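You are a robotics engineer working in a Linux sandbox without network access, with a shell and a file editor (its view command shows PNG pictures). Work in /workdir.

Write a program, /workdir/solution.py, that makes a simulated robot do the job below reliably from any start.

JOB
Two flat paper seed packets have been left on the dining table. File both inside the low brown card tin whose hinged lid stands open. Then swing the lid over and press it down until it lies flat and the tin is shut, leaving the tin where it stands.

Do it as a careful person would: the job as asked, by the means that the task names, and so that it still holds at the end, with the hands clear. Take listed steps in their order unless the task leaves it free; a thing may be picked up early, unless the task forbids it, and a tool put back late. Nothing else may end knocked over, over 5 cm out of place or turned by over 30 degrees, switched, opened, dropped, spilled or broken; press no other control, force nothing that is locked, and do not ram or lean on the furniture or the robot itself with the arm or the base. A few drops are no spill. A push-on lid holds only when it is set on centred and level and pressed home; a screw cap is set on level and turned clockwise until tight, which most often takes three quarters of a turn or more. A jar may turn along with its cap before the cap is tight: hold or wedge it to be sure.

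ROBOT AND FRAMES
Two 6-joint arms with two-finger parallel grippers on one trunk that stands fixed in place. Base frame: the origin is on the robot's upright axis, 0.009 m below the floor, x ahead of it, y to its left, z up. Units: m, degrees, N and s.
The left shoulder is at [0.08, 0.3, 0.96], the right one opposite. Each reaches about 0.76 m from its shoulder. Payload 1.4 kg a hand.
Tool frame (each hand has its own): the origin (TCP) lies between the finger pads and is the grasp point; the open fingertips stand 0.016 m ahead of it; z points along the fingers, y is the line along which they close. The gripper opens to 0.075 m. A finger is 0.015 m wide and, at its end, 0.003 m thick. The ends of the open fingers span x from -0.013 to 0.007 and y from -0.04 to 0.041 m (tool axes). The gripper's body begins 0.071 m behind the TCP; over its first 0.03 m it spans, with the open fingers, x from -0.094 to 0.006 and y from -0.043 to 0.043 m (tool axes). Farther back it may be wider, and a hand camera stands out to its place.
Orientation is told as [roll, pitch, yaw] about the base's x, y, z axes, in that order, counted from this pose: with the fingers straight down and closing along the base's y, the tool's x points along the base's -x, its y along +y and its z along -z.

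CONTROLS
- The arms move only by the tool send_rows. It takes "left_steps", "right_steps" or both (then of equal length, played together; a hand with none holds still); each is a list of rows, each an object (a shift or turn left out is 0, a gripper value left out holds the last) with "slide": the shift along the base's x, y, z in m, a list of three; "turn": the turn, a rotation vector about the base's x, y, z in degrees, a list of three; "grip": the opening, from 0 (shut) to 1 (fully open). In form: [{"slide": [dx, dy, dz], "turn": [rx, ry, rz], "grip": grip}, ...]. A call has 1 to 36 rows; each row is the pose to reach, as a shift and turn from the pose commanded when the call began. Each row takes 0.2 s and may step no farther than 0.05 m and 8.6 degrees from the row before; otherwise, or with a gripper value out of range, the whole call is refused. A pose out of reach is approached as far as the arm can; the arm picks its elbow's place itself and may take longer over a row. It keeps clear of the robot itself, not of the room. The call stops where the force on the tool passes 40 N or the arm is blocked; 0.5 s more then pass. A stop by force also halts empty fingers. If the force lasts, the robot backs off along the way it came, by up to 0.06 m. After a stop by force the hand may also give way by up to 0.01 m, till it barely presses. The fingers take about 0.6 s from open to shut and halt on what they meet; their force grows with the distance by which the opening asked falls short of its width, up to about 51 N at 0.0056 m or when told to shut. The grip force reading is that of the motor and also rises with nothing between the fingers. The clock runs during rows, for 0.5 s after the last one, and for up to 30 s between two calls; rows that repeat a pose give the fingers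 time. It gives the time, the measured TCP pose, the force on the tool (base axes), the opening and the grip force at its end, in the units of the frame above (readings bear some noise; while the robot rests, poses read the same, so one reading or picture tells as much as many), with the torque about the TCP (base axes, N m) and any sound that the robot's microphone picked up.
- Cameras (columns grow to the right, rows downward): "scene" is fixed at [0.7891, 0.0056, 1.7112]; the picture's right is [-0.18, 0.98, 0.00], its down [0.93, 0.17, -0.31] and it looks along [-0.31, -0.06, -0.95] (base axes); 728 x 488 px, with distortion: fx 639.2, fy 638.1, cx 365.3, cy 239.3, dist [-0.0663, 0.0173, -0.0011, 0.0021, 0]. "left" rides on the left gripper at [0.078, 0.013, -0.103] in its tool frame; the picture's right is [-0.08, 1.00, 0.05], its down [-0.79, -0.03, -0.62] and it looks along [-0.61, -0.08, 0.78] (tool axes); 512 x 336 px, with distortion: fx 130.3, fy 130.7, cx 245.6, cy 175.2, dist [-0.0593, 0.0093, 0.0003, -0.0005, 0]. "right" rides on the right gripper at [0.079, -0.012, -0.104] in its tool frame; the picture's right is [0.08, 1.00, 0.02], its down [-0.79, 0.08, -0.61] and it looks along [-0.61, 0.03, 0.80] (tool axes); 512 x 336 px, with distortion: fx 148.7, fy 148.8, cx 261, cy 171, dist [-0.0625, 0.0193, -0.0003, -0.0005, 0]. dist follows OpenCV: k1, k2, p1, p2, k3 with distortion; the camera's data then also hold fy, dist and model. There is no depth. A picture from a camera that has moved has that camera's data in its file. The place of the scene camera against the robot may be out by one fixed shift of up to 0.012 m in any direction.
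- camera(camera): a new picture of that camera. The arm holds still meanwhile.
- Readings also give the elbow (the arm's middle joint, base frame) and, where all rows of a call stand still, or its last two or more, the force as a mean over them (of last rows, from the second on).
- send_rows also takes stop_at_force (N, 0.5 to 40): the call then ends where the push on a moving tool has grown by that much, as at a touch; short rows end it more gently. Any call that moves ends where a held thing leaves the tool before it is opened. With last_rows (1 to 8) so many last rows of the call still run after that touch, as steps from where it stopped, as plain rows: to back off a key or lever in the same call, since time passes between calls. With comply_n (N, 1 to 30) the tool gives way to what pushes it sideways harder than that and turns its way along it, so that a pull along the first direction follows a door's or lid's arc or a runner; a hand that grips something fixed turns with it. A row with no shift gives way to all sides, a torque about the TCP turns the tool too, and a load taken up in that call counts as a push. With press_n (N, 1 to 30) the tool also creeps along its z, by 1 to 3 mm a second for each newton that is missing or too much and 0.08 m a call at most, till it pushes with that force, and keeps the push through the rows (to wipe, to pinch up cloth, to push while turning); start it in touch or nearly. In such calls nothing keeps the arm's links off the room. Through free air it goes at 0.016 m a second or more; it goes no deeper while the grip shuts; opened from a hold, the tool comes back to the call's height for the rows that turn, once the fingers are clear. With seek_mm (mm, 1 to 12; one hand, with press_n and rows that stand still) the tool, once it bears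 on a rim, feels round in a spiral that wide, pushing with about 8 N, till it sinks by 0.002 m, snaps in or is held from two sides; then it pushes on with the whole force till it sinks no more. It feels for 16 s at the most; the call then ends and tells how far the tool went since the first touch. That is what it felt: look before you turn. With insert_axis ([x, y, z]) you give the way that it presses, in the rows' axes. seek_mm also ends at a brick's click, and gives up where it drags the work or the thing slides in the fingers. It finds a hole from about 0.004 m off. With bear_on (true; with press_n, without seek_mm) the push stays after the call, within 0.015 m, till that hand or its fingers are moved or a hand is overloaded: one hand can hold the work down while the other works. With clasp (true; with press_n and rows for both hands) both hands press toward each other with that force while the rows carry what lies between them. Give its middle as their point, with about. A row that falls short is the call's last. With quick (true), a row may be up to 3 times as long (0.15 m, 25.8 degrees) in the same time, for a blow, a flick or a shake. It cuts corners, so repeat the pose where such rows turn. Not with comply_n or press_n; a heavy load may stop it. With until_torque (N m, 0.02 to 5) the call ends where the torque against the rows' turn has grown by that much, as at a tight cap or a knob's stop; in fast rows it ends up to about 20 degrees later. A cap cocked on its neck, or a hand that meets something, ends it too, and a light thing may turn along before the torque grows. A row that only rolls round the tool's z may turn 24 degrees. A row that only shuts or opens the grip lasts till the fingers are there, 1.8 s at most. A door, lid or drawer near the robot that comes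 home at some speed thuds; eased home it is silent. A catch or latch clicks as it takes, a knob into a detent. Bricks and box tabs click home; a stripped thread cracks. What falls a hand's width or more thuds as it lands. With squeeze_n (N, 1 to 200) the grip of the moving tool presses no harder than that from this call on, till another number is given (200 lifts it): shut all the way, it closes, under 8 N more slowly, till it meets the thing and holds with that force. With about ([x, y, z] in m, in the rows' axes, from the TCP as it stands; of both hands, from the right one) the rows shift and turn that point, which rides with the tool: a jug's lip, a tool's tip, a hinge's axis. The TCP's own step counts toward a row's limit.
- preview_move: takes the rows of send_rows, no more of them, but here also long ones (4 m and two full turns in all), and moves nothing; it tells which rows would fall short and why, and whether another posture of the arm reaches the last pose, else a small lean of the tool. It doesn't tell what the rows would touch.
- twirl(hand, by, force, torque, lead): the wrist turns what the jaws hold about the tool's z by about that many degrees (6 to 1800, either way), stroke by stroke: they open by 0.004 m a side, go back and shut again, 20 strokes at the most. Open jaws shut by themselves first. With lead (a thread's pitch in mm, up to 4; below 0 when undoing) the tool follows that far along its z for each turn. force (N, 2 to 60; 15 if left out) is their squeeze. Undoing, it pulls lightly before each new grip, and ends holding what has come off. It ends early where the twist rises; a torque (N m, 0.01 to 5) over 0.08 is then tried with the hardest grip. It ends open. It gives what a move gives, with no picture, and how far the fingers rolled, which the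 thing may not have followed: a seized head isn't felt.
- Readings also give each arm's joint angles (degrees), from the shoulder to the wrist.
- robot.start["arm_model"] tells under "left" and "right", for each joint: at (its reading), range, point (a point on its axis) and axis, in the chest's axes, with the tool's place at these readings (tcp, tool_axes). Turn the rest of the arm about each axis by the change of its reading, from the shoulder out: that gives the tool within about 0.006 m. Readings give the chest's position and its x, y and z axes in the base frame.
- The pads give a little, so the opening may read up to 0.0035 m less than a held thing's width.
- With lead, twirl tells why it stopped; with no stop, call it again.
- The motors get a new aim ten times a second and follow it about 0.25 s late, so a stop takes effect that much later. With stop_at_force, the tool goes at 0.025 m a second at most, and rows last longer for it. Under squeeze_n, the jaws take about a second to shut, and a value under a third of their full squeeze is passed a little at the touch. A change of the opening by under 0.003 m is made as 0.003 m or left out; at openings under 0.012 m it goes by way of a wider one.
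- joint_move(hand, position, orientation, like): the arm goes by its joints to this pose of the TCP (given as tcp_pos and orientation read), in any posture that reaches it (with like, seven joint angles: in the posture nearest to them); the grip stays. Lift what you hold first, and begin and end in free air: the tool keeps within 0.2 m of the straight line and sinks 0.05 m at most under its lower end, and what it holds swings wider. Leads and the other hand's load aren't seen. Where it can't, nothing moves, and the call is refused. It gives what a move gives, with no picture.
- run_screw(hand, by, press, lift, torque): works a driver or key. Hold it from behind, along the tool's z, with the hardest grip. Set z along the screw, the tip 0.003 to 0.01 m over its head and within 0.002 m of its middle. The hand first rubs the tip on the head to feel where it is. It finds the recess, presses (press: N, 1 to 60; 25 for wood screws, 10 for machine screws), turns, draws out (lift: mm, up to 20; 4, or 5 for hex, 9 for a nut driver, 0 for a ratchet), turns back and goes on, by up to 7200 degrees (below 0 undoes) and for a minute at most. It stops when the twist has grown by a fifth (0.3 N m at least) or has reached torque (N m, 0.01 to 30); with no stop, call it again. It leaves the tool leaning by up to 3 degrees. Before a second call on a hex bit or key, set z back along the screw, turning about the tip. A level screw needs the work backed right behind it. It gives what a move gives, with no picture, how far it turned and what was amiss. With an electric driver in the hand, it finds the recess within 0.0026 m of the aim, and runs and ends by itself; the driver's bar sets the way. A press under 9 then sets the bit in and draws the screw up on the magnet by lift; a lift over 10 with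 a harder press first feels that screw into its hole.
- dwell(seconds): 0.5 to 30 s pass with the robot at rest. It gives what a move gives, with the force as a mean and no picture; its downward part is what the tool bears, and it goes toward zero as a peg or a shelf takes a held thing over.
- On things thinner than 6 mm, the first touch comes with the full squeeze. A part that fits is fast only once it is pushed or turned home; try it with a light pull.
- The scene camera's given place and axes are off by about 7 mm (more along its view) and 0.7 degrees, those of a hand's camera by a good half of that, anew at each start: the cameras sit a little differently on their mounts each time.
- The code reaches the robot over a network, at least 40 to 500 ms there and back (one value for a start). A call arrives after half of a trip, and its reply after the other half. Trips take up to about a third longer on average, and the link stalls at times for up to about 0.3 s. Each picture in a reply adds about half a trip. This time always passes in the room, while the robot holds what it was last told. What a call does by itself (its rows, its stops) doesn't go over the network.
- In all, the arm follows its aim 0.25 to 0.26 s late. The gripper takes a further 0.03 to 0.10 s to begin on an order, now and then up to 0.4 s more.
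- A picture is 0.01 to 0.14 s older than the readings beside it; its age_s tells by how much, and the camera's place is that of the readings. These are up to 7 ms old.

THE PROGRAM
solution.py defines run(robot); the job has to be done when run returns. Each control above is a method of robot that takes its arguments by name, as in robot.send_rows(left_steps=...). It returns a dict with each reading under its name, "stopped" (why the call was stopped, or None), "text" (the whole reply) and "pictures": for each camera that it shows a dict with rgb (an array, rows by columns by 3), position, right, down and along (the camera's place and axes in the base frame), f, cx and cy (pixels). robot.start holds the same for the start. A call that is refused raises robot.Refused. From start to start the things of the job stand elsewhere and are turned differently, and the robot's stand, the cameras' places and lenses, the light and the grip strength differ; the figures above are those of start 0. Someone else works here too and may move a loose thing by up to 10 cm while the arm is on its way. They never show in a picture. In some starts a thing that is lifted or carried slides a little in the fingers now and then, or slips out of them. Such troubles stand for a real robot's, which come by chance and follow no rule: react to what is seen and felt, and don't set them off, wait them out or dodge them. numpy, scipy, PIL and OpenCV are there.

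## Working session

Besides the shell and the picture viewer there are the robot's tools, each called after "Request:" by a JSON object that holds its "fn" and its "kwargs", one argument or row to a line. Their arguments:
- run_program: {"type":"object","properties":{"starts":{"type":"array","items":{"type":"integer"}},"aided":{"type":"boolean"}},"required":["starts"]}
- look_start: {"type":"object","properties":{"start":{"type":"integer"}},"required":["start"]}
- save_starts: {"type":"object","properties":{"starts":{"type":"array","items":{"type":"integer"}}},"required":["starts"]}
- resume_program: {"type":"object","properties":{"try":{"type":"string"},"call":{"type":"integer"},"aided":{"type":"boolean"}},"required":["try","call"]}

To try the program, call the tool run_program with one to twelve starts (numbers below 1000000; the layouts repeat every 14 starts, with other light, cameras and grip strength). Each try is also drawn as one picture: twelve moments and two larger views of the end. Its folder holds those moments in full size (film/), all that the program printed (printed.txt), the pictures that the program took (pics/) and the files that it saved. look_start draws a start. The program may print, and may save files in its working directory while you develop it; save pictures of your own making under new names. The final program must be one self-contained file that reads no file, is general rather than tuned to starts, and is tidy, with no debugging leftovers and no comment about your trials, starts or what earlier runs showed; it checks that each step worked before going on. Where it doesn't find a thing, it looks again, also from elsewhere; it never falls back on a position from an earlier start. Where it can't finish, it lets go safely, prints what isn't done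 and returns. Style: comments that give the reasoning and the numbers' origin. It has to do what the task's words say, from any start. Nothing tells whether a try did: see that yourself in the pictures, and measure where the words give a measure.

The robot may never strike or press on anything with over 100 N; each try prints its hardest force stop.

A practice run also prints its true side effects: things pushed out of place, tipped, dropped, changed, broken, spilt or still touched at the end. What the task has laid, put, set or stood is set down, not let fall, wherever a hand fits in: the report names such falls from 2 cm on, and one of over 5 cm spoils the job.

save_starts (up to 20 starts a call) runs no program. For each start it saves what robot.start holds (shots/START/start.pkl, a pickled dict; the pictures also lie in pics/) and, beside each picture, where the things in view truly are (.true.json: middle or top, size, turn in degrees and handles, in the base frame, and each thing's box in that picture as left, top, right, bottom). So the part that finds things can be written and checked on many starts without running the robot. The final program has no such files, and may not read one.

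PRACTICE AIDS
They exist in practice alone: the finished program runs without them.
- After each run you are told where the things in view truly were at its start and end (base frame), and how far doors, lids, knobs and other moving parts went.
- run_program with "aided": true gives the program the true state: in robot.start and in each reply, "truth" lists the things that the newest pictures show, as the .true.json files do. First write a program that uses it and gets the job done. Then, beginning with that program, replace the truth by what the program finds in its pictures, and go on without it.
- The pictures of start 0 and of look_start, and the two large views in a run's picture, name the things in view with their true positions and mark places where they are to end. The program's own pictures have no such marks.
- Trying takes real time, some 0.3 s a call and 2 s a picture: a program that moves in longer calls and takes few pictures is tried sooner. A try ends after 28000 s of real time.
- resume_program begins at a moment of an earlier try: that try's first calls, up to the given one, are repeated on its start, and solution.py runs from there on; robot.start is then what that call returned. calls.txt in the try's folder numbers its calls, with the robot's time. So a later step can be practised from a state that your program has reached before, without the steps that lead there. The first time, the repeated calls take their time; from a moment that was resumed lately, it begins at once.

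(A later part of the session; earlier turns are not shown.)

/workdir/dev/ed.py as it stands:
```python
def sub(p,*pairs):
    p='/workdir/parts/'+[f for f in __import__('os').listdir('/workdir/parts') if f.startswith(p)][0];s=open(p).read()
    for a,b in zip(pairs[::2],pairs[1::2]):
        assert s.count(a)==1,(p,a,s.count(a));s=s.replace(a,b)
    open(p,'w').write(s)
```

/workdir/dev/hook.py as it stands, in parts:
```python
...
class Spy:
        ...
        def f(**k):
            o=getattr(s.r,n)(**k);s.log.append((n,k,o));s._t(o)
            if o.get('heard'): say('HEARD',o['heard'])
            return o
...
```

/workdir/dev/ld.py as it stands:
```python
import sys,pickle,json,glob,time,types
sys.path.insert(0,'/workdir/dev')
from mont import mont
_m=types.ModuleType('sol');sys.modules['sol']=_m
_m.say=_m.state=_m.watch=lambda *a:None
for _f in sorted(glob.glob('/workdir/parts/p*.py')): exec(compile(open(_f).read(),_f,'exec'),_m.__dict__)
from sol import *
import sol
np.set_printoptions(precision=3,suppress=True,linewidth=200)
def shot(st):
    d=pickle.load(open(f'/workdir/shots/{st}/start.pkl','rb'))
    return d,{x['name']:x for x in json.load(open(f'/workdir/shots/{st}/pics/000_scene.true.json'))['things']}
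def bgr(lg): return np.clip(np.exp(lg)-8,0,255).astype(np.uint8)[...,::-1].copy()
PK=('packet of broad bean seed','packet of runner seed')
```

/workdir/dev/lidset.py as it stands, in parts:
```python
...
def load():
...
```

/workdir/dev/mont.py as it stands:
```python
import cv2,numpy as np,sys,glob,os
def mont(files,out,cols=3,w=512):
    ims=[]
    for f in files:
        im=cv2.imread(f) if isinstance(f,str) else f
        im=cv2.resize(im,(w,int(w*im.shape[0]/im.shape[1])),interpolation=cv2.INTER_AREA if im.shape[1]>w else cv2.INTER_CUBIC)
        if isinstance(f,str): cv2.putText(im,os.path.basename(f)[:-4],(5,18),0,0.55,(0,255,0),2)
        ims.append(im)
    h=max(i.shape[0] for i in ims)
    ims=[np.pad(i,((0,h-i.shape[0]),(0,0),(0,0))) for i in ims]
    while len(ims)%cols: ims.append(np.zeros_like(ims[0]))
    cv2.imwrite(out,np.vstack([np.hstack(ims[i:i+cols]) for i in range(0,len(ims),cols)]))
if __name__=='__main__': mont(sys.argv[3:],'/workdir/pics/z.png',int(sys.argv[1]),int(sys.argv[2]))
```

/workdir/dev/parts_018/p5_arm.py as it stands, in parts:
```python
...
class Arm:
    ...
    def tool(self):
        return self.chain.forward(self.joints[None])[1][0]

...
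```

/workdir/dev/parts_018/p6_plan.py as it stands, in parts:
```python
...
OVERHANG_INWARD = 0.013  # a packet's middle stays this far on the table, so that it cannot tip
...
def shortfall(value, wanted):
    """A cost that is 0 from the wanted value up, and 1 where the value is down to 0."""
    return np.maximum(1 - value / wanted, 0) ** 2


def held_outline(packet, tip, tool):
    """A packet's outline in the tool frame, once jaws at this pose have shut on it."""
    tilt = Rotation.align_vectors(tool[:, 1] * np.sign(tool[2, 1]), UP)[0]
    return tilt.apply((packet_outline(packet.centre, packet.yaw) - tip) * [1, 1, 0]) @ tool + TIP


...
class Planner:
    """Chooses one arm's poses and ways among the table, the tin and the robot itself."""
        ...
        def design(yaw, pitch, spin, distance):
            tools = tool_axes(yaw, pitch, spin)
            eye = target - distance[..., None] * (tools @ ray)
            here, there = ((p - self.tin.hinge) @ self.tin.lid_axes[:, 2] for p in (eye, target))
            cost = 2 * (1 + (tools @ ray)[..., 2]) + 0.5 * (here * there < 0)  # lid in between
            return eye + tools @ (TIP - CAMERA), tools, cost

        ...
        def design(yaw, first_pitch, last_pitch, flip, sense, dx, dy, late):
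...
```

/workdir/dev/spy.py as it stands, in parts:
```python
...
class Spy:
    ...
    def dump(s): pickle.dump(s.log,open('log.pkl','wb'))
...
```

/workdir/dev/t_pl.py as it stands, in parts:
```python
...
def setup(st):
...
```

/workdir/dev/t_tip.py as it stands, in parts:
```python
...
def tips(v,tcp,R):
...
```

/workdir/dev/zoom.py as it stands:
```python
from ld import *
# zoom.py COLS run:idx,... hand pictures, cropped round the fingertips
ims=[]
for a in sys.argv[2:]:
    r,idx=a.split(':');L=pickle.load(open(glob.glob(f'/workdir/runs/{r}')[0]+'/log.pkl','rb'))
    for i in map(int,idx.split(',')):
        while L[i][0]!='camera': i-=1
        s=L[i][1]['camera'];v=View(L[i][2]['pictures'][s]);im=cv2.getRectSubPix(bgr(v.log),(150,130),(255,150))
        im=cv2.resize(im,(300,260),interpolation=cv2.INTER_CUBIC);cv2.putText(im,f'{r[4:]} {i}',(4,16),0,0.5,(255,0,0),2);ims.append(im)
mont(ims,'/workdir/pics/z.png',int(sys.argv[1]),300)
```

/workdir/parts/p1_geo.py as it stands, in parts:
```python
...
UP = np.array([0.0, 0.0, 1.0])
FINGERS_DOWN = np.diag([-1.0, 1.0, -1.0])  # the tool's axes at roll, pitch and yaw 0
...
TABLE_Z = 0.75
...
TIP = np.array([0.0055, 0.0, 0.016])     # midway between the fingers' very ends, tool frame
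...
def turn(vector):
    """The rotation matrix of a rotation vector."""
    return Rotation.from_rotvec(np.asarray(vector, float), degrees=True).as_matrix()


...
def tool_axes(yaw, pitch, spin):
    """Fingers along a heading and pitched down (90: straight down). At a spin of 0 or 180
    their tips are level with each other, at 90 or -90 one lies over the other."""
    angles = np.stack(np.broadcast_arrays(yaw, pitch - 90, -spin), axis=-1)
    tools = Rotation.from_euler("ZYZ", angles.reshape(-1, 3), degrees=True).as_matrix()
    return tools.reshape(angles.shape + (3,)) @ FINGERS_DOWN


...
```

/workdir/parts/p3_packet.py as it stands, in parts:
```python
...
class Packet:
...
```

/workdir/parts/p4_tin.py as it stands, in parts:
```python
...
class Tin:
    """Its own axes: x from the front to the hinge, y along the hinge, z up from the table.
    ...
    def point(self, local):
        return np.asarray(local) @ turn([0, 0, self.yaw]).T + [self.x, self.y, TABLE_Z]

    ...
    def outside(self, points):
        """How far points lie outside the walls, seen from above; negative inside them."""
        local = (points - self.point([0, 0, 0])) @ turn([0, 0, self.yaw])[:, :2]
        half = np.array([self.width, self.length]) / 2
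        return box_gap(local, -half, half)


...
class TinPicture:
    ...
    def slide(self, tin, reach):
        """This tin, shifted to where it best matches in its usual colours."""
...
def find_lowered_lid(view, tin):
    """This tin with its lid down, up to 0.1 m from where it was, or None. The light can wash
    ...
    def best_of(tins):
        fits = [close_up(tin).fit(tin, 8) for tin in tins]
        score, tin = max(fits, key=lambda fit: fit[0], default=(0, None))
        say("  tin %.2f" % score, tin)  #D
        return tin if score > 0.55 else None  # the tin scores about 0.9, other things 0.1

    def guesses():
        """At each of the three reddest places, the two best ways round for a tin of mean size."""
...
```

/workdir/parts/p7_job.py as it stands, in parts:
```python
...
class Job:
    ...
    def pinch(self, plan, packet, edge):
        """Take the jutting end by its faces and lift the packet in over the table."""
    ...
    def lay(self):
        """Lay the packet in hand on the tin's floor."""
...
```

```bash
cd /workdir && for r in runs/016* runs/018*; do awk -v r=${r:5} '/ plan /{p=$0} / down /{split(p,a,"[][]"); s=$0; sub(/.*tip/,"",s); sub(/w[0-9].* rel/,"rel",s); print substr(r,10), a[2], s}' $r/out.txt; done | cut -c1-170
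```

```text
14 65.4 35.0 -54.8 -0.000 0.022  [261 44 43] rel [14 10 4] z [30 39 29 22 7] exp [27 0 13] [68 41 27 0]
14 64.9 35.1 -55.2 0.000 0.021  [258 44 36] rel [22 -5 2] z [30 34 58 18 15] exp [28 0 14] [-8 19 34 61]
15 -79.4 35.0 55.6 -0.009 -0.010  [268 -34 39] rel [28 -12 18] z [34 26 65 42 15] exp [24 0 12] [39 66 -1 26]
15 -62.0 35.0 -41.6 -0.010 -0.003  [276 -36 53] rel [34 10 21] z [39 77 28 6 56] exp [25 0 14] [3 29 55 81]
16 5.1 35.0 -50.2 -0.013 0.000  [243 -11 49] rel [21 13 11] z [37 45 29 31 47] exp [27 0 14] [75 46 31 3]
16 -16.6 58.2 69.6 -0.016 0.013  [242 -18 29] rel [19 0 8] z [31 12 42 54 12] exp [23 0 13] [44 0 58 14]
17 -67.2 35.0 51.3 -0.014 -0.013  [254 -128 39] rel [36 -5 10] z [29 23 63 38 9] exp [29 0 12] [35 65 -5 25]
17 -48.0 35.0 -52.1 -0.012 0.005  [282 -107 46] rel [25 2 15] z [36 72 20 7 49] exp [28 0 12] [73 46 28 1]
18 3.3 35.0 -50.0 -0.013 0.000  [235 -22 44] rel [18 9 16] z [32 45 31 22 7] exp [23 0 14] [0 25 47 72]
18 -19.8 35.0 51.2 -0.008 0.004  [240 -32 48] rel [31 -13 21] z [32 24 31 46 6] exp [30 0 13] [47 73 1 28]
19 67.7 56.3 68.3 -0.015 0.017  [235 1 31] rel [29 -8 14] z [27 23 7 32 55] exp [31 0 11] [16 60 1 45]
19 82.7 35.0 -54.4 -0.011 0.007  [213 8 42] rel [32 9 8] z [36 39 66 25 22] exp [32 0 10] [1 33 34 66]
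20 73.9 54.0 -67.9 -0.015 0.006  [192 40 32] rel [32 11 18] z [28 24 57 39 6] exp [28 0 13] [61 19 41 0]
20 67.8 55.4 -73.3 -0.015 -0.002  [199 38 32] rel [25 12 20] z [28 21 56 37 7] exp [27 0 15] [59 18 41 -1]
23 75.6 35.0 -55.1 -0.000 0.001  [239 -114 44] rel [8 13 17] z [33 40 32 27 27] exp [27 0 14] [2 30 40 69]
23 76.4 35.0 -54.2 0.000 -0.003  [244 -112 40] rel [19 6 16] z [38 49 71 26 14] exp [25 0 10] [0 30 38 68]
24 4.3 35.0 -48.2 -0.015 -0.000  [239 -43 43] rel [33 2 11] z [33 68 28 6 42] exp [24 0 6] [74 44 32 2]
24 -20.2 35.0 49.4 -0.013 -0.002  [232 -51 42] rel [18 1 3] z [35 24 67 37 15] exp [23 0 13] [26 -2 70 42]
25 13.3 61.3 81.5 -0.015 0.010  [174 5 30] rel [23 -7 16] z [27 6 38 54 18] exp [25 0 14] [14 59 2 47]
25 20.9 54.0 -68.7 -0.015 -0.011  [171 13 30] rel [34 3 15] z [27 55 36 7 24] exp [24 0 13] [-3 39 17 59]
27 75.9 48.9 -68.2 -0.012 -0.004  [205 -6 33] rel [26 9 15] z [28 23 54 29 11] exp [27 0 14] [0 39 19 58]
27 57.5 43.6 59.5 -0.008 0.013  [217 -9 42] rel [31 -9 16] z [32 6 31 64 35] exp [29 0 17] [34 0 67 33]
21 12.2 35.0 -55.4 -0.009 0.001  [101 282 46] rel [16 0 20] z [35 48 66 16 16] exp [22 0 16] [73 49 28 4]
21 25.7 68.3 -85.4 -0.015 -0.017  [388 -344 16] rel [33 6 9] z [23 8 39 37 13] exp [30 0 8] [-2 47 -1 47]
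22 -67.7 36.2 54.3 0.000 -0.010  [220 -129 42] rel [37 -14 9] z [32 26 65 39 8] exp [26 0 10] [38 69 3 34]
22 -81.5 35.0 -44.9 -0.007 -0.006  [221 -122 48] rel [27 2 18] z [34 68 17 14 49] exp [26 0 12] [76 49 27 0]
26 82.3 35.0 -48.6 -0.013 0.004  [249 12 46] rel [22 19 15] z [37 49 33 26 36] exp [24 0 11] [2 30 47 75]
26 69.2 35.0 48.9 -0.012 -0.001  [252 7 45] rel [19 -8 27] z [31 9 16 63 49] exp [20 0 13] [52 76 2 26]
30 -15.2 35.0 47.3 -0.014 -0.001  [242 -20 44] rel [25 8 26] z [29 10 21 53 41] exp [21 0 11] [29 1 75 48]
30 3.8 35.0 -49.9 -0.014 0.000  [244 -15 45] rel [25 4 13] z [36 69 22 14 48] exp [26 0 10] [73 45 29 1]
35 12.5 35.0 -56.8 -0.009 0.003  [96 289 45] rel [16 -1 22] z [34 44 65 17 15] exp [24 0 16] [70 45 27 2]
35 34.1 66.0 -77.2 -0.014 -0.010  [385 -333 22] rel [39 6 18] z [21 8 41 38 8] exp [29 0 11] [-1 47 2 49]
36 -67.8 38.6 53.2 0.000 -0.006  [221 -123 39] rel [33 -16 7] z [33 29 65 35 6] exp [25 0 11] [31 66 0 35]
36 -82.0 35.0 -47.5 -0.008 -0.007  [216 -112 43] rel [26 2 21] z [34 66 20 14 43] exp [24 0 14] [70 41 27 -2]
37 76.7 35.0 -54.0 0.000 -0.006  [243 -105 45] rel [12 14 14] z [34 47 30 25 33] exp [30 0 15] [0 26 43 69]
37 77.9 35.0 -53.1 0.000 0.001  [239 -105 43] rel [18 9 12] z [33 45 67 21 6] exp [27 0 11] [1 31 40 69]
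41 77.4 48.2 -66.7 -0.011 -0.005  [202 -5 33] rel [29 6 17] z [27 15 50 35 9] exp [30 0 15] [-1 38 16 55]
41 67.8 37.1 53.8 -0.010 0.002  [217 -12 48] rel [27 -12 15] z [35 12 20 70 48] exp [27 0 17] [28 2 73 47]
49 12.4 35.0 -57.0 -0.009 0.004  [96 283 44] rel [20 -1 17] z [34 44 65 17 22] exp [26 0 16] [69 45 25 1]
49 30.0 68.2 -82.7 -0.014 -0.010  [390 -357 18] rel [30 5 9] z [24 8 38 43 11] exp [25 0 9] [-1 48 -1 48]
7 12.5 35.0 -57.4 -0.009 0.003  [95 272 46] rel [20 0 23] z [34 43 66 20 13] exp [26 0 17] [69 43 29 3]
7 14.2 35.0 -14.5 -0.000 0.003  [383 -386 62] rel [37 -5 17] z [40 57 35 29 58] exp [31 0 10] [0 26 66 92]
```

```bash
cd /workdir && grep -n " lifted \| over \| down \| out \| gripped " runs/018_start37/out.txt runs/016_start23/out.txt runs/018_start26/out.txt runs/018_start7/out.txt | cut -c6-200
```

```text
018_start37/out.txt:23:31 gripped tip [-10 -266 8] w1.8 58.8 F [-1 0 -1]  rel [24 7 18] z [5 5 11 2 1]
018_start37/out.txt:24:33 lifted tip [57 -268 107] w2.0 7.9 F [-1 -1 -2]  rel [9 21 15] z [89 102 111 63 54] exp [30 0 15] [109 119 101 112]
018_start37/out.txt:27:37 over tip [256 -101 144] w2.0 8.3 F [-1 0 2]  rel [15 16 15] z [130 145 113 113 130] exp [30 0 15] [98 124 142 168]
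018_start37/out.txt:29:42 down tip [243 -105 45] w2.0 8.7 F [0 1 2]  rel [12 14 14] z [34 47 30 25 33] exp [30 0 15] [0 26 43 69]
018_start37/out.txt:30:46 out tip [234 -134 125] w25.0 0.100 F [0 2 -3]  rel [44 88 89] z [7 8 8 6 10]
018_start37/out.txt:49:77 gripped tip [-7 204 0] w2.0 12.0 F [0 -1 2]  rel [25 0 7] z [5 1 14 11 2]
018_start37/out.txt:50:79 lifted tip [86 203 98] w2.0 11.5 F [-3 -2 -2]  rel [14 21 15] z [84 74 92 113 69] exp [27 0 11] [79 103 92 116]
018_start37/out.txt:53:81 over tip [257 -92 148] w2.0 12.0 F [0 -1 2]  rel [18 13 13] z [135 144 120 120 134] exp [27 0 11] [106 135 145 174]
018_start37/out.txt:55:86 down tip [239 -105 43] w2.0 11.9 F [0 1 2]  rel [18 9 12] z [33 45 67 21 6] exp [27 0 11] [1 31 40 69]
018_start37/out.txt:56:90 out tip [231 -134 122] w25.0 0.100 F [-1 1 -3]  rel [46 73 92] z [11 22 9 10 13]
016_start23/out.txt:29:43 gripped tip [-6 -279 7] w2.0 8.0 F [0 -1 0]  rel [24 5 20] z [6 6 12 6 1]
016_start23/out.txt:30:45 lifted tip [30 -279 105] w2.0 7.9 F [-1 0 -2]  rel [9 21 18] z [88 101 110 65 50] exp [27 0 14] [103 117 98 111]
016_start23/out.txt:33:48 over tip [255 -108 141] w2.0 7.6 F [0 0 2]  rel [14 17 16] z [125 136 111 111 123] exp [27 0 14] [98 127 137 166]
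016_start23/out.txt:35:53 down tip [239 -114 44] w2.0 8.3 F [0 2 2]  rel [8 13 17] z [33 40 32 27 27] exp [27 0 14] [2 30 40 69]
016_start23/out.txt:36:57 out tip [228 -141 122] w25.1 0.100 F [-1 1 -3]  rel [44 85 84] z [8 6 7 6 12]
016_start23/out.txt:74:117 gripped tip [-4 270 1] w1.7 21.6 F [-1 -3 1]  rel [25 2 15] z [5 2 14 12 2]
016_start23/out.txt:75:119 lifted tip [89 267 95] w1.7 21.4 F [-4 -5 0]  rel [12 22 21] z [80 84 109 68 75] exp [25 0 10] [77 104 86 114]
016_start23/out.txt:78:121 over tip [263 -101 141] w1.7 22.0 F [2 1 0]  rel [17 15 17] z [134 143 119 119 132] exp [25 0 10] [102 132 139 169]
016_start23/out.txt:80:126 down tip [244 -112 40] w1.7 22.6 F [0 1 2]  rel [19 6 16] z [38 49 71 26 14] exp [25 0 10] [0 30 38 68]
016_start23/out.txt:81:130 out tip [236 -138 122] w24.8 0.000 F [0 1 -2]  rel [67 79 88] z [8 7 10 8 10]
018_start26/out.txt:20:30 gripped tip [-5 242 2] w1.9 10.3 F [-1 -2 2]  rel [33 18 11] z [5 1 14 7 3]
018_start26/out.txt:21:32 lifted tip [72 239 99] w1.9 10.7 F [-1 -1 -3]  rel [18 36 14] z [83 92 110 64 52] exp [24 0 11] [89 109 92 112]
018_start26/out.txt:24:34 over tip [264 18 140] w1.9 10.6 F [0 2 3]  rel [23 19 14] z [131 132 145 113 113] exp [24 0 11] [97 125 141 170]
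018_start26/out.txt:26:39 down tip [249 12 46] w1.9 10.9 F [4 2 -2]  rel [22 19 15] z [37 49 33 26 36] exp [24 0 11] [2 30 47 75]
018_start26/out.txt:27:43 out tip [244 -20 125] w25.0 0.000 F [-1 -1 -3]  rel [67 86 88] z [7 11 6 9 5]
018_start26/out.txt:48:74 gripped tip [-7 -197 1] w1.9 20.2 F [-1 -1 0]  rel [27 13 31] z [4 7 -5 2 10]
018_start26/out.txt:49:76 lifted tip [51 -197 98] w1.9 19.8 F [-1 0 -2]  rel [17 -11 33] z [80 104 82 45 68] exp [20 0 13] [88 113 87 113]
018_start26/out.txt:52:79 over tip [237 19 141] w1.9 20.6 F [-4 -1 1]  rel [21 -14 29] z [122 126 100 100 140] exp [20 0 13] [148 172 98 122]
018_start26/out.txt:54:84 down tip [252 7 45] w1.9 20.7 F [-6 -1 2]  rel [19 -8 27] z [31 9 16 63 49] exp [20 0 13] [52 76 2 26]
018_start26/out.txt:55:88 out tip [242 -24 121] w24.8 0.000 F [0 1 -2]  rel [72 -65 89] z [7 6 9 8 6]
018_start7/out.txt:23:28 gripped tip [-6 617 3] w1.9 10.7 F [-1 -1 -2]  rel [25 -4 21] z [4 2 9 2 1]
018_start7/out.txt:24:30 lifted tip [78 618 109] w1.9 10.5 F [1 0 -2]  rel [12 18 20] z [90 102 114 67 53] exp [26 0 17] [115 103 116 104]
018_start7/out.txt:27:32 over tip [112 274 147] w1.9 10.4 F [-1 3 2]  rel [17 12 22] z [129 142 110 111 128] exp [26 0 17] [170 144 129 103]
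018_start7/out.txt:29:37 down tip [95 272 46] w1.9 10.2 F [0 -1 2]  rel [20 0 23] z [34 43 66 20 13] exp [26 0 17] [69 43 29 3]
018_start7/out.txt:30:41 out tip [76 250 125] w25.0 0.000 F [0 1 -2]  rel [62 67 94] z [7 6 8 8 5]
018_start7/out.txt:55:80 gripped tip [-8 -391 -3] w1.9 9.7 F [0 -1 0]  rel [35 -3 9] z [5 12 1 -4 14]
018_start7/out.txt:56:82 lifted tip [79 -394 97] w1.9 9.8 F [0 -2 -1]  rel [21 22 14] z [83 69 79 89 115] exp [31 0 10] [84 117 86 119]
018_start7/out.txt:59:85 over tip [373 -407 151] w1.9 9.5 F [1 0 3]  rel [37 1 17] z [127 145 109 109 146] exp [31 0 10] [88 114 154 180]
018_start7/out.txt:61:90 down tip [383 -386 62] w1.9 9.6 F [-2 -2 2]  rel [37 -5 17] z [40 57 35 29 58] exp [31 0 10] [0 26 66 92]
018_start7/out.txt:62:94 out tip [361 -370 144] w24.9 0.100 F [0 -1 -3]  rel [104 32 108] z [9 6 11 9 9]
```

```bash
cd /workdir/dev && python zoom.py 4 018_start37:33,37,42,46 018_start26:32,34,39,43 018_start7:82,85,90,94 && grep -l "let fall" ../runs/*/printed.txt ../runs/*/calls.txt 2>/dev/null; cat ../runs/018_start37/printed.txt | tail -3
```

```text
Trying again: the packet is no longer where it was.
Not done, as there were too many setbacks: 2 of 2 packets are filed, and the lid is not latched.
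```

View /workdir/pics/z.png

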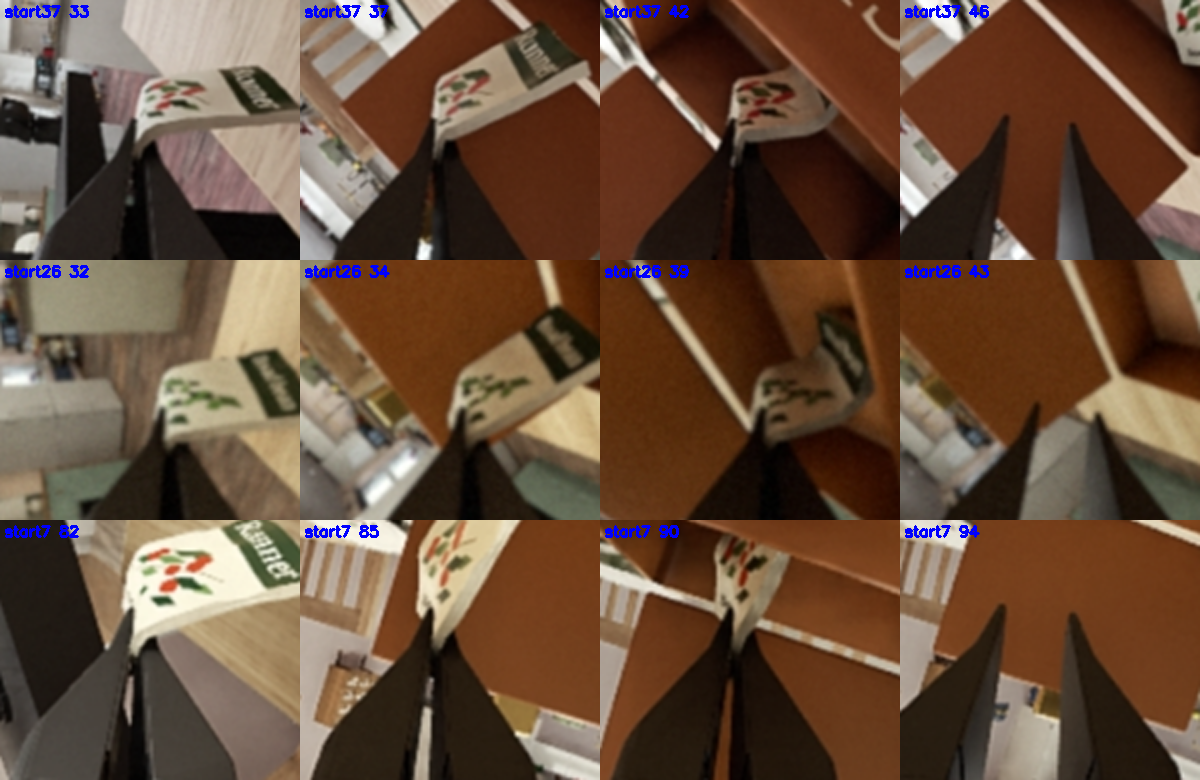

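```bash
cd /workdir/dev && cat > sag.py <<'EOF'
from ld import *
import re
R=[]
for r in sorted(sum((glob.glob(f'/workdir/runs/{a}*') for a in sys.argv[1:]),[])):
    L=pickle.load(open(r+'/log.pkl','rb'));T={};TT=[]
    for n,k,o in L:
        for x in o.get('truth',[]): T[x['name']]=x
        TT.append(dict(T))
    for l in open(r+'/out.txt'):
        w=l.split()
        if w[1]=='plan': pl=l;side=w[2]
        if w[1] in('gripped','over','down'):
            i=j=int(w[0])
            while L[j][0]!='send_rows': j-=1
            o=L[j][2];tcp=np.array(o[side+'_tcp_pos']);tool=Rotation.from_euler('xyz',o[side+'_orientation'],degrees=True).as_matrix()@FINGERS_DOWN
            P=min((TT[i][n] for n in PK),key=lambda p:norm(p['centre']-tcp));B=TT[i]['recipes tin']
            C=np.array(P['corners']+[P['centre']]);loc=(C-tcp)@tool
            if w[1]=='gripped': g=loc;continue
            tl=(C-[*B['centre'][:2],B['foot_top_z'][0]])@turn([0,0,B['yaw']+90]);tp=(tcp+tool@TIP-[*B['centre'][:2],B['foot_top_z'][0]])@turn([0,0,B['yaw']+90])
            if w[1]=='over': ov=(loc,tl,tp,tool)
            else:
                far=np.argsort(norm(g[:4],axis=1))[2:];s=np.sign(ov[3][2,1]);f=lambda a:str(np.round(a*1000).astype(int))
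                print(r[-2:],pl.split('[')[1][:16],'nz %.2f'%abs(ov[3][2,1]),'far0',f(g[far].mean(0)*[1,-s,1]),'far',f(ov[0][far].mean(0)*[1,-s,1]),'x',f(np.array([ov[1][:,0].min(),ov[1][:,0].max()])),'y',f(np.array([ov[1][:,1].min(),ov[1][:,1].max()])),'hang',f(ov[2][2]-ov[1][:,2].min()),'down',f(tl[:,2].min()),f(tp[2]))
                R.append((r,g,ov,loc,tl,tp))
pickle.dump(R,open('sag.pkl','wb'))
EOF
python sag.py 016 018
```

```text
14 65.4 35.0 -54.8  nz 0.65 far0 [57 -8  6] far [-8 -2 29] x [-27  49] y [-26  14] hang 26 down 7 33
14 64.9 35.1 -55.2  nz 0.66 far0 [ 57 -18   7] far [-3 -1 28] x [-29  49] y [-31  11] hang 29 down 15 26
15 -79.4 35.0 55.6  nz 0.71 far0 [74 18 15] far [34 32 19] x [-30  51] y [-14   5] hang 47 down 15 53
15 -62.0 35.0 -41.6 nz 0.52 far0 [74  0 27] far [32 22 20] x [-8 47] y [-52  11] hang 50 down 6 66
16 5.1 35.0 -50.2 - nz 0.63 far0 [69 12 10] far [26 19 12] x [-38  40] y [-24   9] hang 27 down 29 50
16 -16.6 58.2 69.6  nz 0.48 far0 [ 54 -20  10] far [-18   2  14] x [-25  41] y [-23  30] hang 38 down 12 27
17 -67.2 35.0 51.3  nz 0.66 far0 [ 71 -10   7] far [10  1 35] x [-25  44] y [-26  16] hang 43 down 9 45
17 -48.0 35.0 -52.1 nz 0.63 far0 [76  8  5] far [-8 -1 11] x [-34  37] y [-22  16] hang 34 down 7 48
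18 3.3 35.0 -50.0 - nz 0.64 far0 [63  4 20] far [-5  3 38] x [-30  44] y [-22  11] hang 36 down 7 45
18 -19.8 35.0 51.2  nz 0.65 far0 [74 15 17] far [36 24 21] x [-25  42] y [-21  24] hang 49 down 6 56
19 67.7 56.3 68.3 - nz 0.50 far0 [74 -1 22] far [-10   4  39] x [-19  47] y [-17  41] hang 52 down 7 35
19 82.7 35.0 -54.4  nz 0.70 far0 [76 10  0] far [41 26  6] x [-34  47] y [-15   8] hang 36 down 22 50
20 73.9 54.0 -67.9  nz 0.59 far0 [77 13 12] far [62 41 -3] x [-17  49] y [-25  39] hang 20 down 6 42
20 67.8 55.4 -73.3  nz 0.56 far0 [72  7 22] far [33 29 20] x [-33  37] y [-17  35] hang 31 down 7 41
23 75.6 35.0 -55.1  nz 0.65 far0 [61 10 20] far [24 22 16] x [-25  49] y [-34  15] hang 29 down 27 43
23 76.4 35.0 -54.2  nz 0.68 far0 [63 -3 10] far [29 20 17] x [-22  58] y [-57 -16] hang 31 down 14 48
24 4.3 35.0 -48.2 - nz 0.60 far0 [69  6 -4] far [31 17 11] x [-35  44] y [-24  11] hang 32 down 6 47
24 -20.2 35.0 49.4  nz 0.57 far0 [ 49 -27   9] far [ 0 -3 30] x [-34  41] y [-10  24] hang 18 down 15 33
25 13.3 61.3 81.5 - nz 0.47 far0 [62 -3 12] far [12 23 15] x [-31  39] y [-30  25] hang 18 down 6 31
25 20.9 54.0 -68.7  nz 0.56 far0 [68  6  9] far [24 18 19] x [-22  47] y [-36  21] hang 20 down 7 34
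27 75.9 48.9 -68.2  nz 0.63 far0 [71 10 10] far [31 29 16] x [-31  49] y [-11  14] hang 25 down 11 37
27 57.5 43.6 59.5 - nz 0.61 far0 [67 12 26] far [-11   7  41] x [-18  40] y [-15  52] hang 59 down 6 47
21 12.2 35.0 -55.4  nz 0.66 far0 [58 -4 26] far [-14   0  37] x [-32  40] y [-20   9] hang 36 down 16 42
21 25.7 68.3 -85.4  nz 0.38 far0 [74  4 -1] far [32 28 32] x [-41  33] y [-25  14] hang 34 down 8 20
22 -67.7 36.2 54.3  nz 0.71 far0 [71  5  2] far [41 28 10] x [-30  49] y [-5 37] hang 40 down 8 52
22 -81.5 35.0 -44.9 nz 0.53 far0 [73 -8 16] far [-1  4 39] x [-11  49] y [-39  13] hang 44 down 14 50
26 82.3 35.0 -48.6  nz 0.65 far0 [72 18 11] far [ 51  45 -10] x [-26  48] y [-25  10] hang 39 down 26 57
26 69.2 35.0 48.9 - nz 0.58 far0 [ 63 -16  38] far [18 21 28] x [-17  52] y [-1 34] hang 46 down 9 50
30 -15.2 35.0 47.3  nz 0.55 far0 [ 66 -21  23] far [33 19 25] x [-24  50] y [-11  21] hang 39 down 10 42
30 3.8 35.0 -49.9 - nz 0.63 far0 [69  6  6] far [31 19 14] x [-32  42] y [-23  12] hang 31 down 14 46
35 12.5 35.0 -56.8  nz 0.67 far0 [59 -2 27] far [-10  -1  39] x [-27  46] y [-21   8] hang 37 down 15 42
35 34.1 66.0 -77.2  nz 0.41 far0 [72  1  9] far [33 18 47] x [-34  33] y [-37  20] hang 48 down 8 29
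36 -67.8 38.6 53.2  nz 0.68 far0 [63  3 -1] far [41 28  4] x [-27  45] y [-9 43] hang 31 down 6 50
36 -82.0 35.0 -47.5 nz 0.55 far0 [72 -8 14] far [ 2  3 47] x [-14  48] y [-38  18] hang 40 down 14 50
37 76.7 35.0 -54.0  nz 0.66 far0 [62 14 22] far [23 21 16] x [-26  46] y [-40   4] hang 31 down 25 45
37 77.9 35.0 -53.1  nz 0.67 far0 [62 -5  1] far [29 17 13] x [-28  55] y [-47  -7] hang 28 down 6 43
41 77.4 48.2 -66.7  nz 0.63 far0 [75 12  9] far [29 30 19] x [-30  54] y [-12  14] hang 28 down 9 38
41 67.8 37.1 53.8 - nz 0.63 far0 [65 12 31] far [ 3  6 38] x [-31  42] y [-7 31] hang 42 down 12 53
49 12.4 35.0 -57.0  nz 0.66 far0 [63 -4 22] far [29 18 20] x [-33  42] y [-13  14] hang 36 down 17 41
49 30.0 68.2 -82.7  nz 0.39 far0 [69  5 -1] far [36 24 39] x [-31  37] y [-21  26] hang 43 down 8 21
t7 12.5 35.0 -57.4  nz 0.67 far0 [63 -3 26] far [28 17 24] x [-28  49] y [-18  12] hang 36 down 13 45
t7 14.2 35.0 -14.5  nz 0.19 far0 [73 -5 12] far [36  5 18] x [-44  37] y [-66 -43] hang 44 down 29 64
```

```bash
cd /workdir/dev && cat > sag2.py <<'EOF'
from ld import *
import re
num=lambda s:[float(x) for x in re.findall(r'-?[\d.]+',s)]
f=lambda a:str(np.round(np.array(a)*1000).astype(int))
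for r in sorted(sum((glob.glob(f'/workdir/runs/{a}*') for a in sys.argv[1:]),[])):
    for l in open(r+'/out.txt'):
        w=l.split()
        if w[1]=='tin': t=Tin(*num(l.split('T[')[1]))
        if w[1]=='plan': v=num(l.split('[')[1])
        if w[1] in('gripped','over','down'): rel=np.array(num(l.split('rel')[1].split('z')[0]))
        if w[1]=='gripped': g=rel
        if w[1]=='over': o=rel
        if w[1]=='down':
            T=turn([0,0,-t.yaw])@tool_axes(*v[:3]);s=np.sign(T[2,1]);ex=np.array(num(l.split('exp')[1]))[:3]
            print(r[-2:],'x',T[:,0].round(1),'n',(T[:,1]*s).round(1),'z',T[:,2].round(1),'exp',ex.astype(int),'sag',((o-g)*[1,-s,1]).astype(int),'then',(T@(rel-o)).round().astype(int),'zc',l.split(' z [')[1].split()[0])
EOF
python sag2.py 016 018 | awk 'NR%2==1 || NR>24'
```

```text
14 x [-0.8 -0.4 -0.5] n [ 0.  -0.7  0.7] z [ 0.6 -0.5 -0.6] exp [27  0 13] sag [-7 20  4] then [-3 -2  3] zc 30
15 x [-0.5  0.8 -0.5] n [0.4 0.6 0.7] z [ 0.8  0.1 -0.6] exp [24  0 12] sag [-12   7   6] then [ 3 12  8] zc 34
16 x [-0.2 -0.8 -0.5] n [ 0.5 -0.6  0.6] z [ 0.8  0.1 -0.6] exp [27  0 14] sag [-10   6   1] then [ 0 -1  1] zc 37
17 x [-0.2  0.8 -0.5] n [0.6 0.5 0.6] z [ 0.8 -0.2 -0.6] exp [29  0 12] sag [-4 18  6] then [ 4 12  6] zc 29
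18 x [-0.3 -0.8 -0.5] n [ 0.5 -0.6  0.6] z [ 0.8  0.1 -0.6] exp [23  0 14] sag [-7 13 -1] then [ 4 -5  3] zc 32
19 x [-0.1  1.  -0.2] n [0.8 0.2 0.5] z [ 0.5 -0.1 -0.8] exp [31  0 11] sag [-10  24  -3] then [8 6 9] zc 27
20 x [-0.2 -1.  -0.2] n [ 0.8 -0.3  0.5] z [ 0.6  0.1 -0.8] exp [28  0 13] sag [-10   5   9] then [ 5 -6  6] zc 28
23 x [-0.8 -0.4 -0.5] n [-0.  -0.7  0.7] z [ 0.6 -0.5 -0.6] exp [27  0 14] sag [-10  12  -4] then [ 5 -1  5] zc 33
24 x [-0.2 -0.8 -0.5] n [ 0.6 -0.5  0.6] z [ 0.8  0.2 -0.6] exp [24  0  6] sag [-4  4 11] then [  5 -12   5] zc 33
25 x [-0.1  1.  -0.1] n [0.9 0.1 0.5] z [ 0.5 -0.  -0.9] exp [25  0 14] sag [-8 21  5] then [10 10  4] zc 27
27 x [-0.3 -0.9 -0.2] n [ 0.7 -0.4  0.6] z [ 0.7 -0.  -0.8] exp [27  0 14] sag [-11  13   7] then [  8 -10   8] zc 28
21 x [-0.5 -0.8 -0.5] n [ 0.4 -0.6  0.7] z [ 0.8 -0.1 -0.6] exp [22  0 16] sag [-7 16  2] then [  4 -10   6] zc 35
22 x [-0.8  0.4 -0.5] n [0.  0.8 0.7] z [ 0.6  0.5 -0.6] exp [26  0 10] sag [-3 14  5] then [-7  8  5] zc 32
22 x [-0.1 -0.8 -0.6] n [ 0.7 -0.5  0.6] z [ 0.7  0.4 -0.6] exp [26  0 12] sag [-9 21  6] then [ 7 -8  6] zc 34
26 x [-0.2 -0.8 -0.5] n [ 0.5 -0.6  0.6] z [ 0.8  0.1 -0.6] exp [24  0 11] sag [-10   1   3] then [1 1 0] zc 37
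26 x [-0.3  0.8 -0.5] n [0.5 0.6 0.6] z [ 0.8 -0.  -0.6] exp [20  0 13] sag [-6 27 -2] then [2 2 6] zc 31
30 x [-0.3  0.8 -0.6] n [0.5 0.6 0.6] z [ 0.8 -0.1 -0.6] exp [21  0 11] sag [-6 27  0] then [12 14 12] zc 29
30 x [-0.2 -0.8 -0.5] n [ 0.5 -0.6  0.6] z [ 0.8  0.1 -0.6] exp [26  0 10] sag [-9  9  6] then [ 3 -8  4] zc 36
35 x [-0.5 -0.8 -0.4] n [ 0.4 -0.6  0.7] z [ 0.8 -0.1 -0.6] exp [24  0 16] sag [-6 13  1] then [ 6 -8  7] zc 34
35 x [-0.  -1.  -0.1] n [ 0.9 -0.   0.4] z [ 0.4  0.1 -0.9] exp [29  0 11] sag [-2 18  8] then [ 8 -9  6] zc 21
36 x [-0.8  0.4 -0.5] n [-0.   0.8  0.6] z [ 0.6  0.5 -0.6] exp [25  0 11] sag [-1 12  5] then [-5  5  1] zc 33
36 x [-0.  -0.8 -0.6] n [ 0.7 -0.4  0.6] z [ 0.7  0.4 -0.6] exp [24  0 14] sag [-7 21  8] then [ 6 -6  7] zc 34
37 x [-0.8 -0.4 -0.5] n [-0.  -0.7  0.7] z [ 0.6 -0.5 -0.6] exp [30  0 15] sag [-9  9 -3] then [2 0 3] zc 34
37 x [-0.8 -0.4 -0.5] n [-0.  -0.8  0.7] z [ 0.7 -0.5 -0.6] exp [27  0 11] sag [-7 13  6] then [-1 -3  3] zc 33
41 x [-0.3 -0.9 -0.3] n [ 0.7 -0.4  0.6] z [ 0.7  0.  -0.7] exp [30  0 15] sag [-13  14   8] then [ 10 -13  12] zc 27
41 x [-0.2  0.8 -0.5] n [0.6 0.5 0.6] z [ 0.8 -0.1 -0.6] exp [27  0 17] sag [-2 18 -9] then [5 7 5] zc 35
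49 x [-0.5 -0.8 -0.4] n [ 0.4 -0.6  0.7] z [ 0.8 -0.1 -0.6] exp [26  0 16] sag [-8 17  2] then [  4 -12   9] zc 34
49 x [ 0. -1. -0.] n [ 0.9 -0.   0.4] z [ 0.4  0.  -0.9] exp [25  0  9] sag [-8 19 11] then [11 -7 12] zc 24
t7 x [-0.5 -0.8 -0.4] n [ 0.4 -0.6  0.7] z [ 0.8 -0.1 -0.6] exp [26  0 17] sag [-8 16  1] then [  4 -10   6] zc 34
t7 x [-0.6 -0.2 -0.8] n [ 0.  -1.   0.2] z [ 0.8 -0.1 -0.6] exp [31  0 10] sag [2 4 8] then [ 0 -6  1] zc 40
```

```bash
cd /workdir/dev && cat t_pl.py t_pl2.py | head -60
```

```text
from ld import *
def setup(st):
    d,T=shot(st);v=View(d['pictures']['scene']);M=TableMap(v);e=find_edge(v,M)
    t=find_tin(v,e)
    A=[Arm(None,d,s,M) for s in ('left','right')]
    P=find_packets(v,WORKPLACE,0.36)[:2]
    C=Clutter(v.without([b for a in A for b in a.bulk(hand_balls(0.075))]),[e],P)
    for a in A: a.joints=PARKED
    return v,e,t,A,P,C
from t_pl import *
def g(d): return '-' if d is None else ','.join('%d'%min(x,99) for x in (*d[0],d[1]))
def do(st):
    v,e,t,A,P,C=setup(st);t0=time.time();o=['== %d edge %.0f %.2f tin %.2f %.2f %.0f'%(st,e.yaw,e.distance,t.x,t.y,t.yaw)]
    PL=[Planner(a,o_,[e],t,C,P) for a,o_ in (A,A[::-1])]
    for p in P:
        r=[]
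        for q in PL:
            for s in (1,-1):
                pl=q.pinch(p,e,s);x=pl.values;r.append((pl.cost,'%s%+d %.2f+%.2f @%.2f %s h%d (%s) lay(%s)'%(q.arm.side[0],s,pl.own,pl.cost-pl.own,x[0],x[1:4].astype(int),x[4]*1000,g(pl.dbg),g(getattr(pl,'laydbg',None))),x[0]))
        r.sort();k=r[0];sl=min((q.slide(p,e,k[2]) for q in PL),key=lambda p:p.cost)
        o.append(' %.2f '%e.along(p.centre)+k[1]+' sl%.2f(%s) next %.1f'%(sl.cost,g(sl.dbg),r[1][0]))
    for f in (Planner.swing_lid,Planner.press_lid):
        pl=min((f(q) for q in PL),key=lambda p:p.cost);o[0]+=' | %.2f (%s)'%(pl.cost,g(pl.dbg))
    return '\n'.join(o)+' t%d'%(time.time()-t0)
from multiprocessing import Pool
with Pool(2) as p:
    for o in p.imap(do,map(int,sys.argv[1:])): print(o,flush=True)
```

```bash
cd /workdir/dev && python - <<'EOF'
from ed import sub
sub('p4','''    if tin := find_lowered_lid(view, known):
        return tin
''','',
'''    if tin and norm(tin.hinge - known.hinge) < 0.006:
        return tin
    return best_of([in_place, picture.slide(in_place, 0.05), *guesses()])''',
'''    if tin and tin.is_open and known.is_open and norm(tin.hinge - known.hinge) < 0.006:
        return tin
    return (find_lowered_lid(view, known)
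            or best_of([in_place, picture.slide(in_place, 0.05), *guesses()]))''',
'One seen before is first sought near its place.','One seen before is first sought in its place.',
"score > 0.47 else None  # the lid scores about 0.7, the open tin's rim 0.25","score > 0.5 else None  # the lid scores about 0.75, other things about 0.25")
EOF
cat > t_lay.py <<'EOF'
from t_pl import *
import os
def do(st):
    v,e,t,A,P,C=setup(st);PL=[Planner(a,o_,[e],t,C,P) for a,o_ in (A,A[::-1])];fn=f'/tmp/lay{st}.pkl'
    if not os.path.exists(fn):
        R=[]
        for p in P:
            pl,k=min(((q.pinch(p,e,s),k) for k,q in enumerate(PL) for s in (1,-1)),key=lambda x:x[0].cost)
            R.append((k,held_outline(Packet(e.point(pl.values[0],OVERHANG_INWARD),e.yaw),pl.tips[3],pl.tools[3])))
        pickle.dump(R,open(fn,'wb'))
    o=[]
    for k,out in pickle.load(open(fn,'rb')):
        pl=PL[k].lay(out);o.append('%.2f %s %s z%d (%s)'%(pl.cost,pl.values[1:3].astype(int),(pl.values[3:]*1000).astype(int),(pl.tips[2,2]-TABLE_Z)*1000,','.join('%d'%min(x,99) for x in (*pl.dbg[0][:3],pl.dbg[1])) if pl.dbg else ''))
    return '%d '%st+' | '.join(o)
from multiprocessing import Pool
with Pool(2) as p:
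    for o in p.imap(do,map(int,sys.argv[1:])): print(o,flush=True)
EOF
export OMP_NUM_THREADS=1 OPENBLAS_NUM_THREADS=1; time python t_lay.py 0 1 2 3 4 5 6 8 9 10 11 12 13
python - <<'EOF'
from ed import sub
sub('p6','''            down = (tin.point(np.stack([x, y, 0.001 - lowest[..., 0]], axis=-1))
                    - lying.mean(axis=1, keepdims=True) * [1, 1, 0])
            near, back = down + 0.025 * normal + 0.012 * UP, down - 0.035 * tools[..., 2]
''','''            touch = (tin.point(np.stack([x, y, 0.001 - lowest[..., 0]], axis=-1))
                     - lying.mean(axis=1, keepdims=True) * [1, 1, 0])
            # The flatter the packet meets the floor, the farther it lets the jaws go on down.
            give = np.maximum(-lowest - 0.018, 0) * normal[..., 2:]
            down = touch - give * (0.5 * normal + 0.6 * UP)
            near, back = touch + 0.025 * normal + 0.012 * UP, down - 0.035 * tools[..., 2]
''')
EOF
python t_lay.py 0 1 2 3 4 5 6 8 9 10 11 12 13
```

```text
0 1.09 [ 35 -53] [ 0 21] z43 (34,13,24,11) | 1.09 [ 35 -53] [ 0 21] z43 (34,13,24,11)
1 1.37 [35 47] [  0 -15] z46 (38,24,29,18) | 2.38 [ 35 -48] [-10 -40] z46 (38,11,20,9)
2 0.95 [ 56 -74] [-16  -2] z32 (25,10,11,15)
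3 1.17 [35 49] [-14 -20] z44 (35,10,29,10) | 0.92 [ 53 -64] [-14 -13] z33 (26,11,16,11)
4 1.25 [35 50] [-8  4] z46 (37,13,19,8) | 0.99 [ 44 -59] [-14  -6] z40 (32,12,19,11)
5 1.18 [ 35 -55] [ 0 -3] z40 (31,14,19,38) | 0.67 [56 70] [-13  17] z31 (24,12,16,11)
6 0.97 [49 68] [-13  11] z36 (28,11,19,11) | 0.94 [ 54 -66] [-15   9] z33 (26,11,16,10)
8 1.33 [35 55] [ 0 -1] z40 (31,14,20,24) | 1.25 [35 46] [0 0] z48 (40,27,30,19)
9 0.95 [42 50] [-9 13] z41 (34,14,17,10) | 1.39 [ 35 -55] [ 0 -8] z40 (31,18,16,9)
10 1.18 [45 57] [-15   3] z38 (30,11,16,14) | 0.99 [ 66 -85] [-13 -12] z22 (16,7,9,14)
11 0.90 [60 78] [-14   8] z29 (22,10,13,11) | 0.98 [ 52 -68] [-14 -11] z34 (26,11,17,11)
12 0.99 [50 67] [-9 13] z36 (28,11,17,11) | 1.12 [ 35 -48] [-13   9] z45 (37,13,30,11)
13 1.89 [35 49] [-6 26] z46 (37,11,19,28) | 0.79 [ 48 -67] [-13   0] z35 (26,13,23,10)
0 1.90 [ 35 -46] [ 3 25] z32 (24,6,19,7) | 1.90 [ 35 -46] [ 2 24] z32 (24,6,19,7)
1 1.38 [35 43] [  0 -15] z34 (26,13,29,14) | 8.82 [ 37 -49] [ 18 -35] z31 (23,4,8,10)
2 1.12 [ 61 -89] [-13 -14] z22 (16,7,8,9)
3 2.14 [35 45] [ -8 -21] z32 (24,7,25,8) | 1.25 [ 59 -68] [-10 -19] z25 (19,9,10,10)
4 1.67 [35 33] [-14  -1] z41 (31,14,22,7) | 1.48 [ 35 -38] [-11  -1] z38 (31,11,20,22)
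5 1.22 [ 36 -47] [ 0 -3] z31 (23,14,26,36) | 0.85 [58 73] [-8 22] z25 (18,10,13,10)
6 1.45 [35 33] [ 0 -2] z42 (31,27,31,11) | 1.33 [ 57 -65] [-14   4] z27 (21,10,12,9)
8 1.36 [36 47] [0 3] z31 (23,14,24,17) | 1.25 [35 43] [ 0 -6] z34 (27,14,30,18)
9 1.33 [51 49] [-9 18] z30 (24,12,11,9) | 1.45 [ 38 -50] [ 0 -7] z29 (21,14,16,9)
10 1.93 [35 23] [ 0 -2] z47 (32,26,29,17) | 1.04 [ 67 -87] [-13 -12] z20 (15,7,9,12)
11 1.14 [62 84] [-12  19] z23 (17,7,10,10) | 1.62 [ 35 -37] [-12   0] z38 (30,11,27,28)
12 1.48 [35 37] [-12  -4] z38 (30,12,29,26) | 1.55 [ 35 -43] [0 0] z34 (26,16,27,31)
13 2.82 [40 55] [ 0 36] z29 (20,4,18,26) | 1.09 [ 35 -43] [ 0 -2] z34 (27,14,32,20)
real	1m55.053s
user	3m30.208s
sys	0m2.966s
```

```bash
cd /workdir/dev && python - <<'EOF'
from ed import sub
sub('p6','''            # The flatter the packet meets the floor, the farther it lets the jaws go on down.
            give = np.maximum(-lowest - 0.018, 0) * normal[..., 2:]
            down = touch - give * (0.5 * normal + 0.6 * UP)
''','''            # Where the walls allow it, the jaws go on down; the flatter the packet, the farther.
            down = touch - give[..., None] * normal[..., 2:] * (0.5 * normal + 0.6 * UP)
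''','def design(yaw, pitch, spin, x, y):','def design(yaw, pitch, spin, x, y, give):',
'''                    + 0.05 * (y / 0.03) ** 2)
''','''                    + 0.05 * (y / 0.03) ** 2 + 0.15 * shortfall(give, 0.025))
''','''                                    (-0.04, 0.04)],
''','''                                    (-0.04, 0.04), (0, 0.025)],
''','-tin.outside(down + lying)','-tin.outside(touch + lying)')
EOF
export OMP_NUM_THREADS=1 OPENBLAS_NUM_THREADS=1;time python t_lay.py 0 1 2 3 4 5 6 8 9 10 11 12 13
```

```text
0 1.25 [ 35 -53] [ 0 21  2] z42 (33,12,23,10) | 3.32 [ 35 -17] [10 12 23] z55 (38,25,15,11)
1 1.38 [35 49] [ 0  3 19] z34 (26,15,25,14) | 2.54 [ 35 -48] [-10 -39   0] z46 (38,11,19,9)
2 1.25 [ 36 -51] [-11  20   6] z41 (33,13,20,32)
3 1.41 [35 48] [-14 -10   3] z42 (34,10,29,8) | 1.07 [ 54 -64] [-15 -13   0] z33 (26,11,16,11)
4 1.42 [35 48] [-8  4  4] z44 (36,12,18,8) | 1.15 [ 35 -46] [-13   0   6] z44 (36,13,25,22)
5 1.17 [ 35 -46] [-11   5   9] z41 (33,13,30,11) | 0.81 [56 66] [-15  15   6] z31 (24,12,17,11)
6 1.13 [50 66] [-14   9   3] z36 (28,11,19,11) | 1.09 [ 54 -66] [-15   9   0] z33 (26,11,16,10)
8 1.36 [35 50] [ 0  6 16] z34 (25,15,25,19) | 1.26 [35 44] [  0 -16  25] z36 (29,14,30,21)
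9 1.08 [46 49] [-10  15   8] z36 (29,12,15,10) | 1.46 [ 36 -52] [ 0 -5 13] z34 (26,15,17,9)
10 1.33 [35 49] [-13  -7   0] z44 (36,11,21,23) | 1.14 [ 66 -83] [-14 -10   0] z22 (17,8,9,14)
11 1.06 [59 76] [-15   6   0] z30 (23,11,13,12) | 1.14 [ 51 -67] [-14  -7   0] z35 (27,11,18,11)
12 1.15 [47 60] [-14   8   4] z37 (29,12,22,11) | 1.26 [ 35 -45] [-13  10   5] z44 (36,13,30,11)
13 2.07 [35 47] [-7 25  5] z44 (36,11,19,28) | 0.93 [ 48 -66] [-13   0   4] z33 (25,12,23,10)
real	0m49.778s
user	1m29.597s
sys	0m2.441s
```

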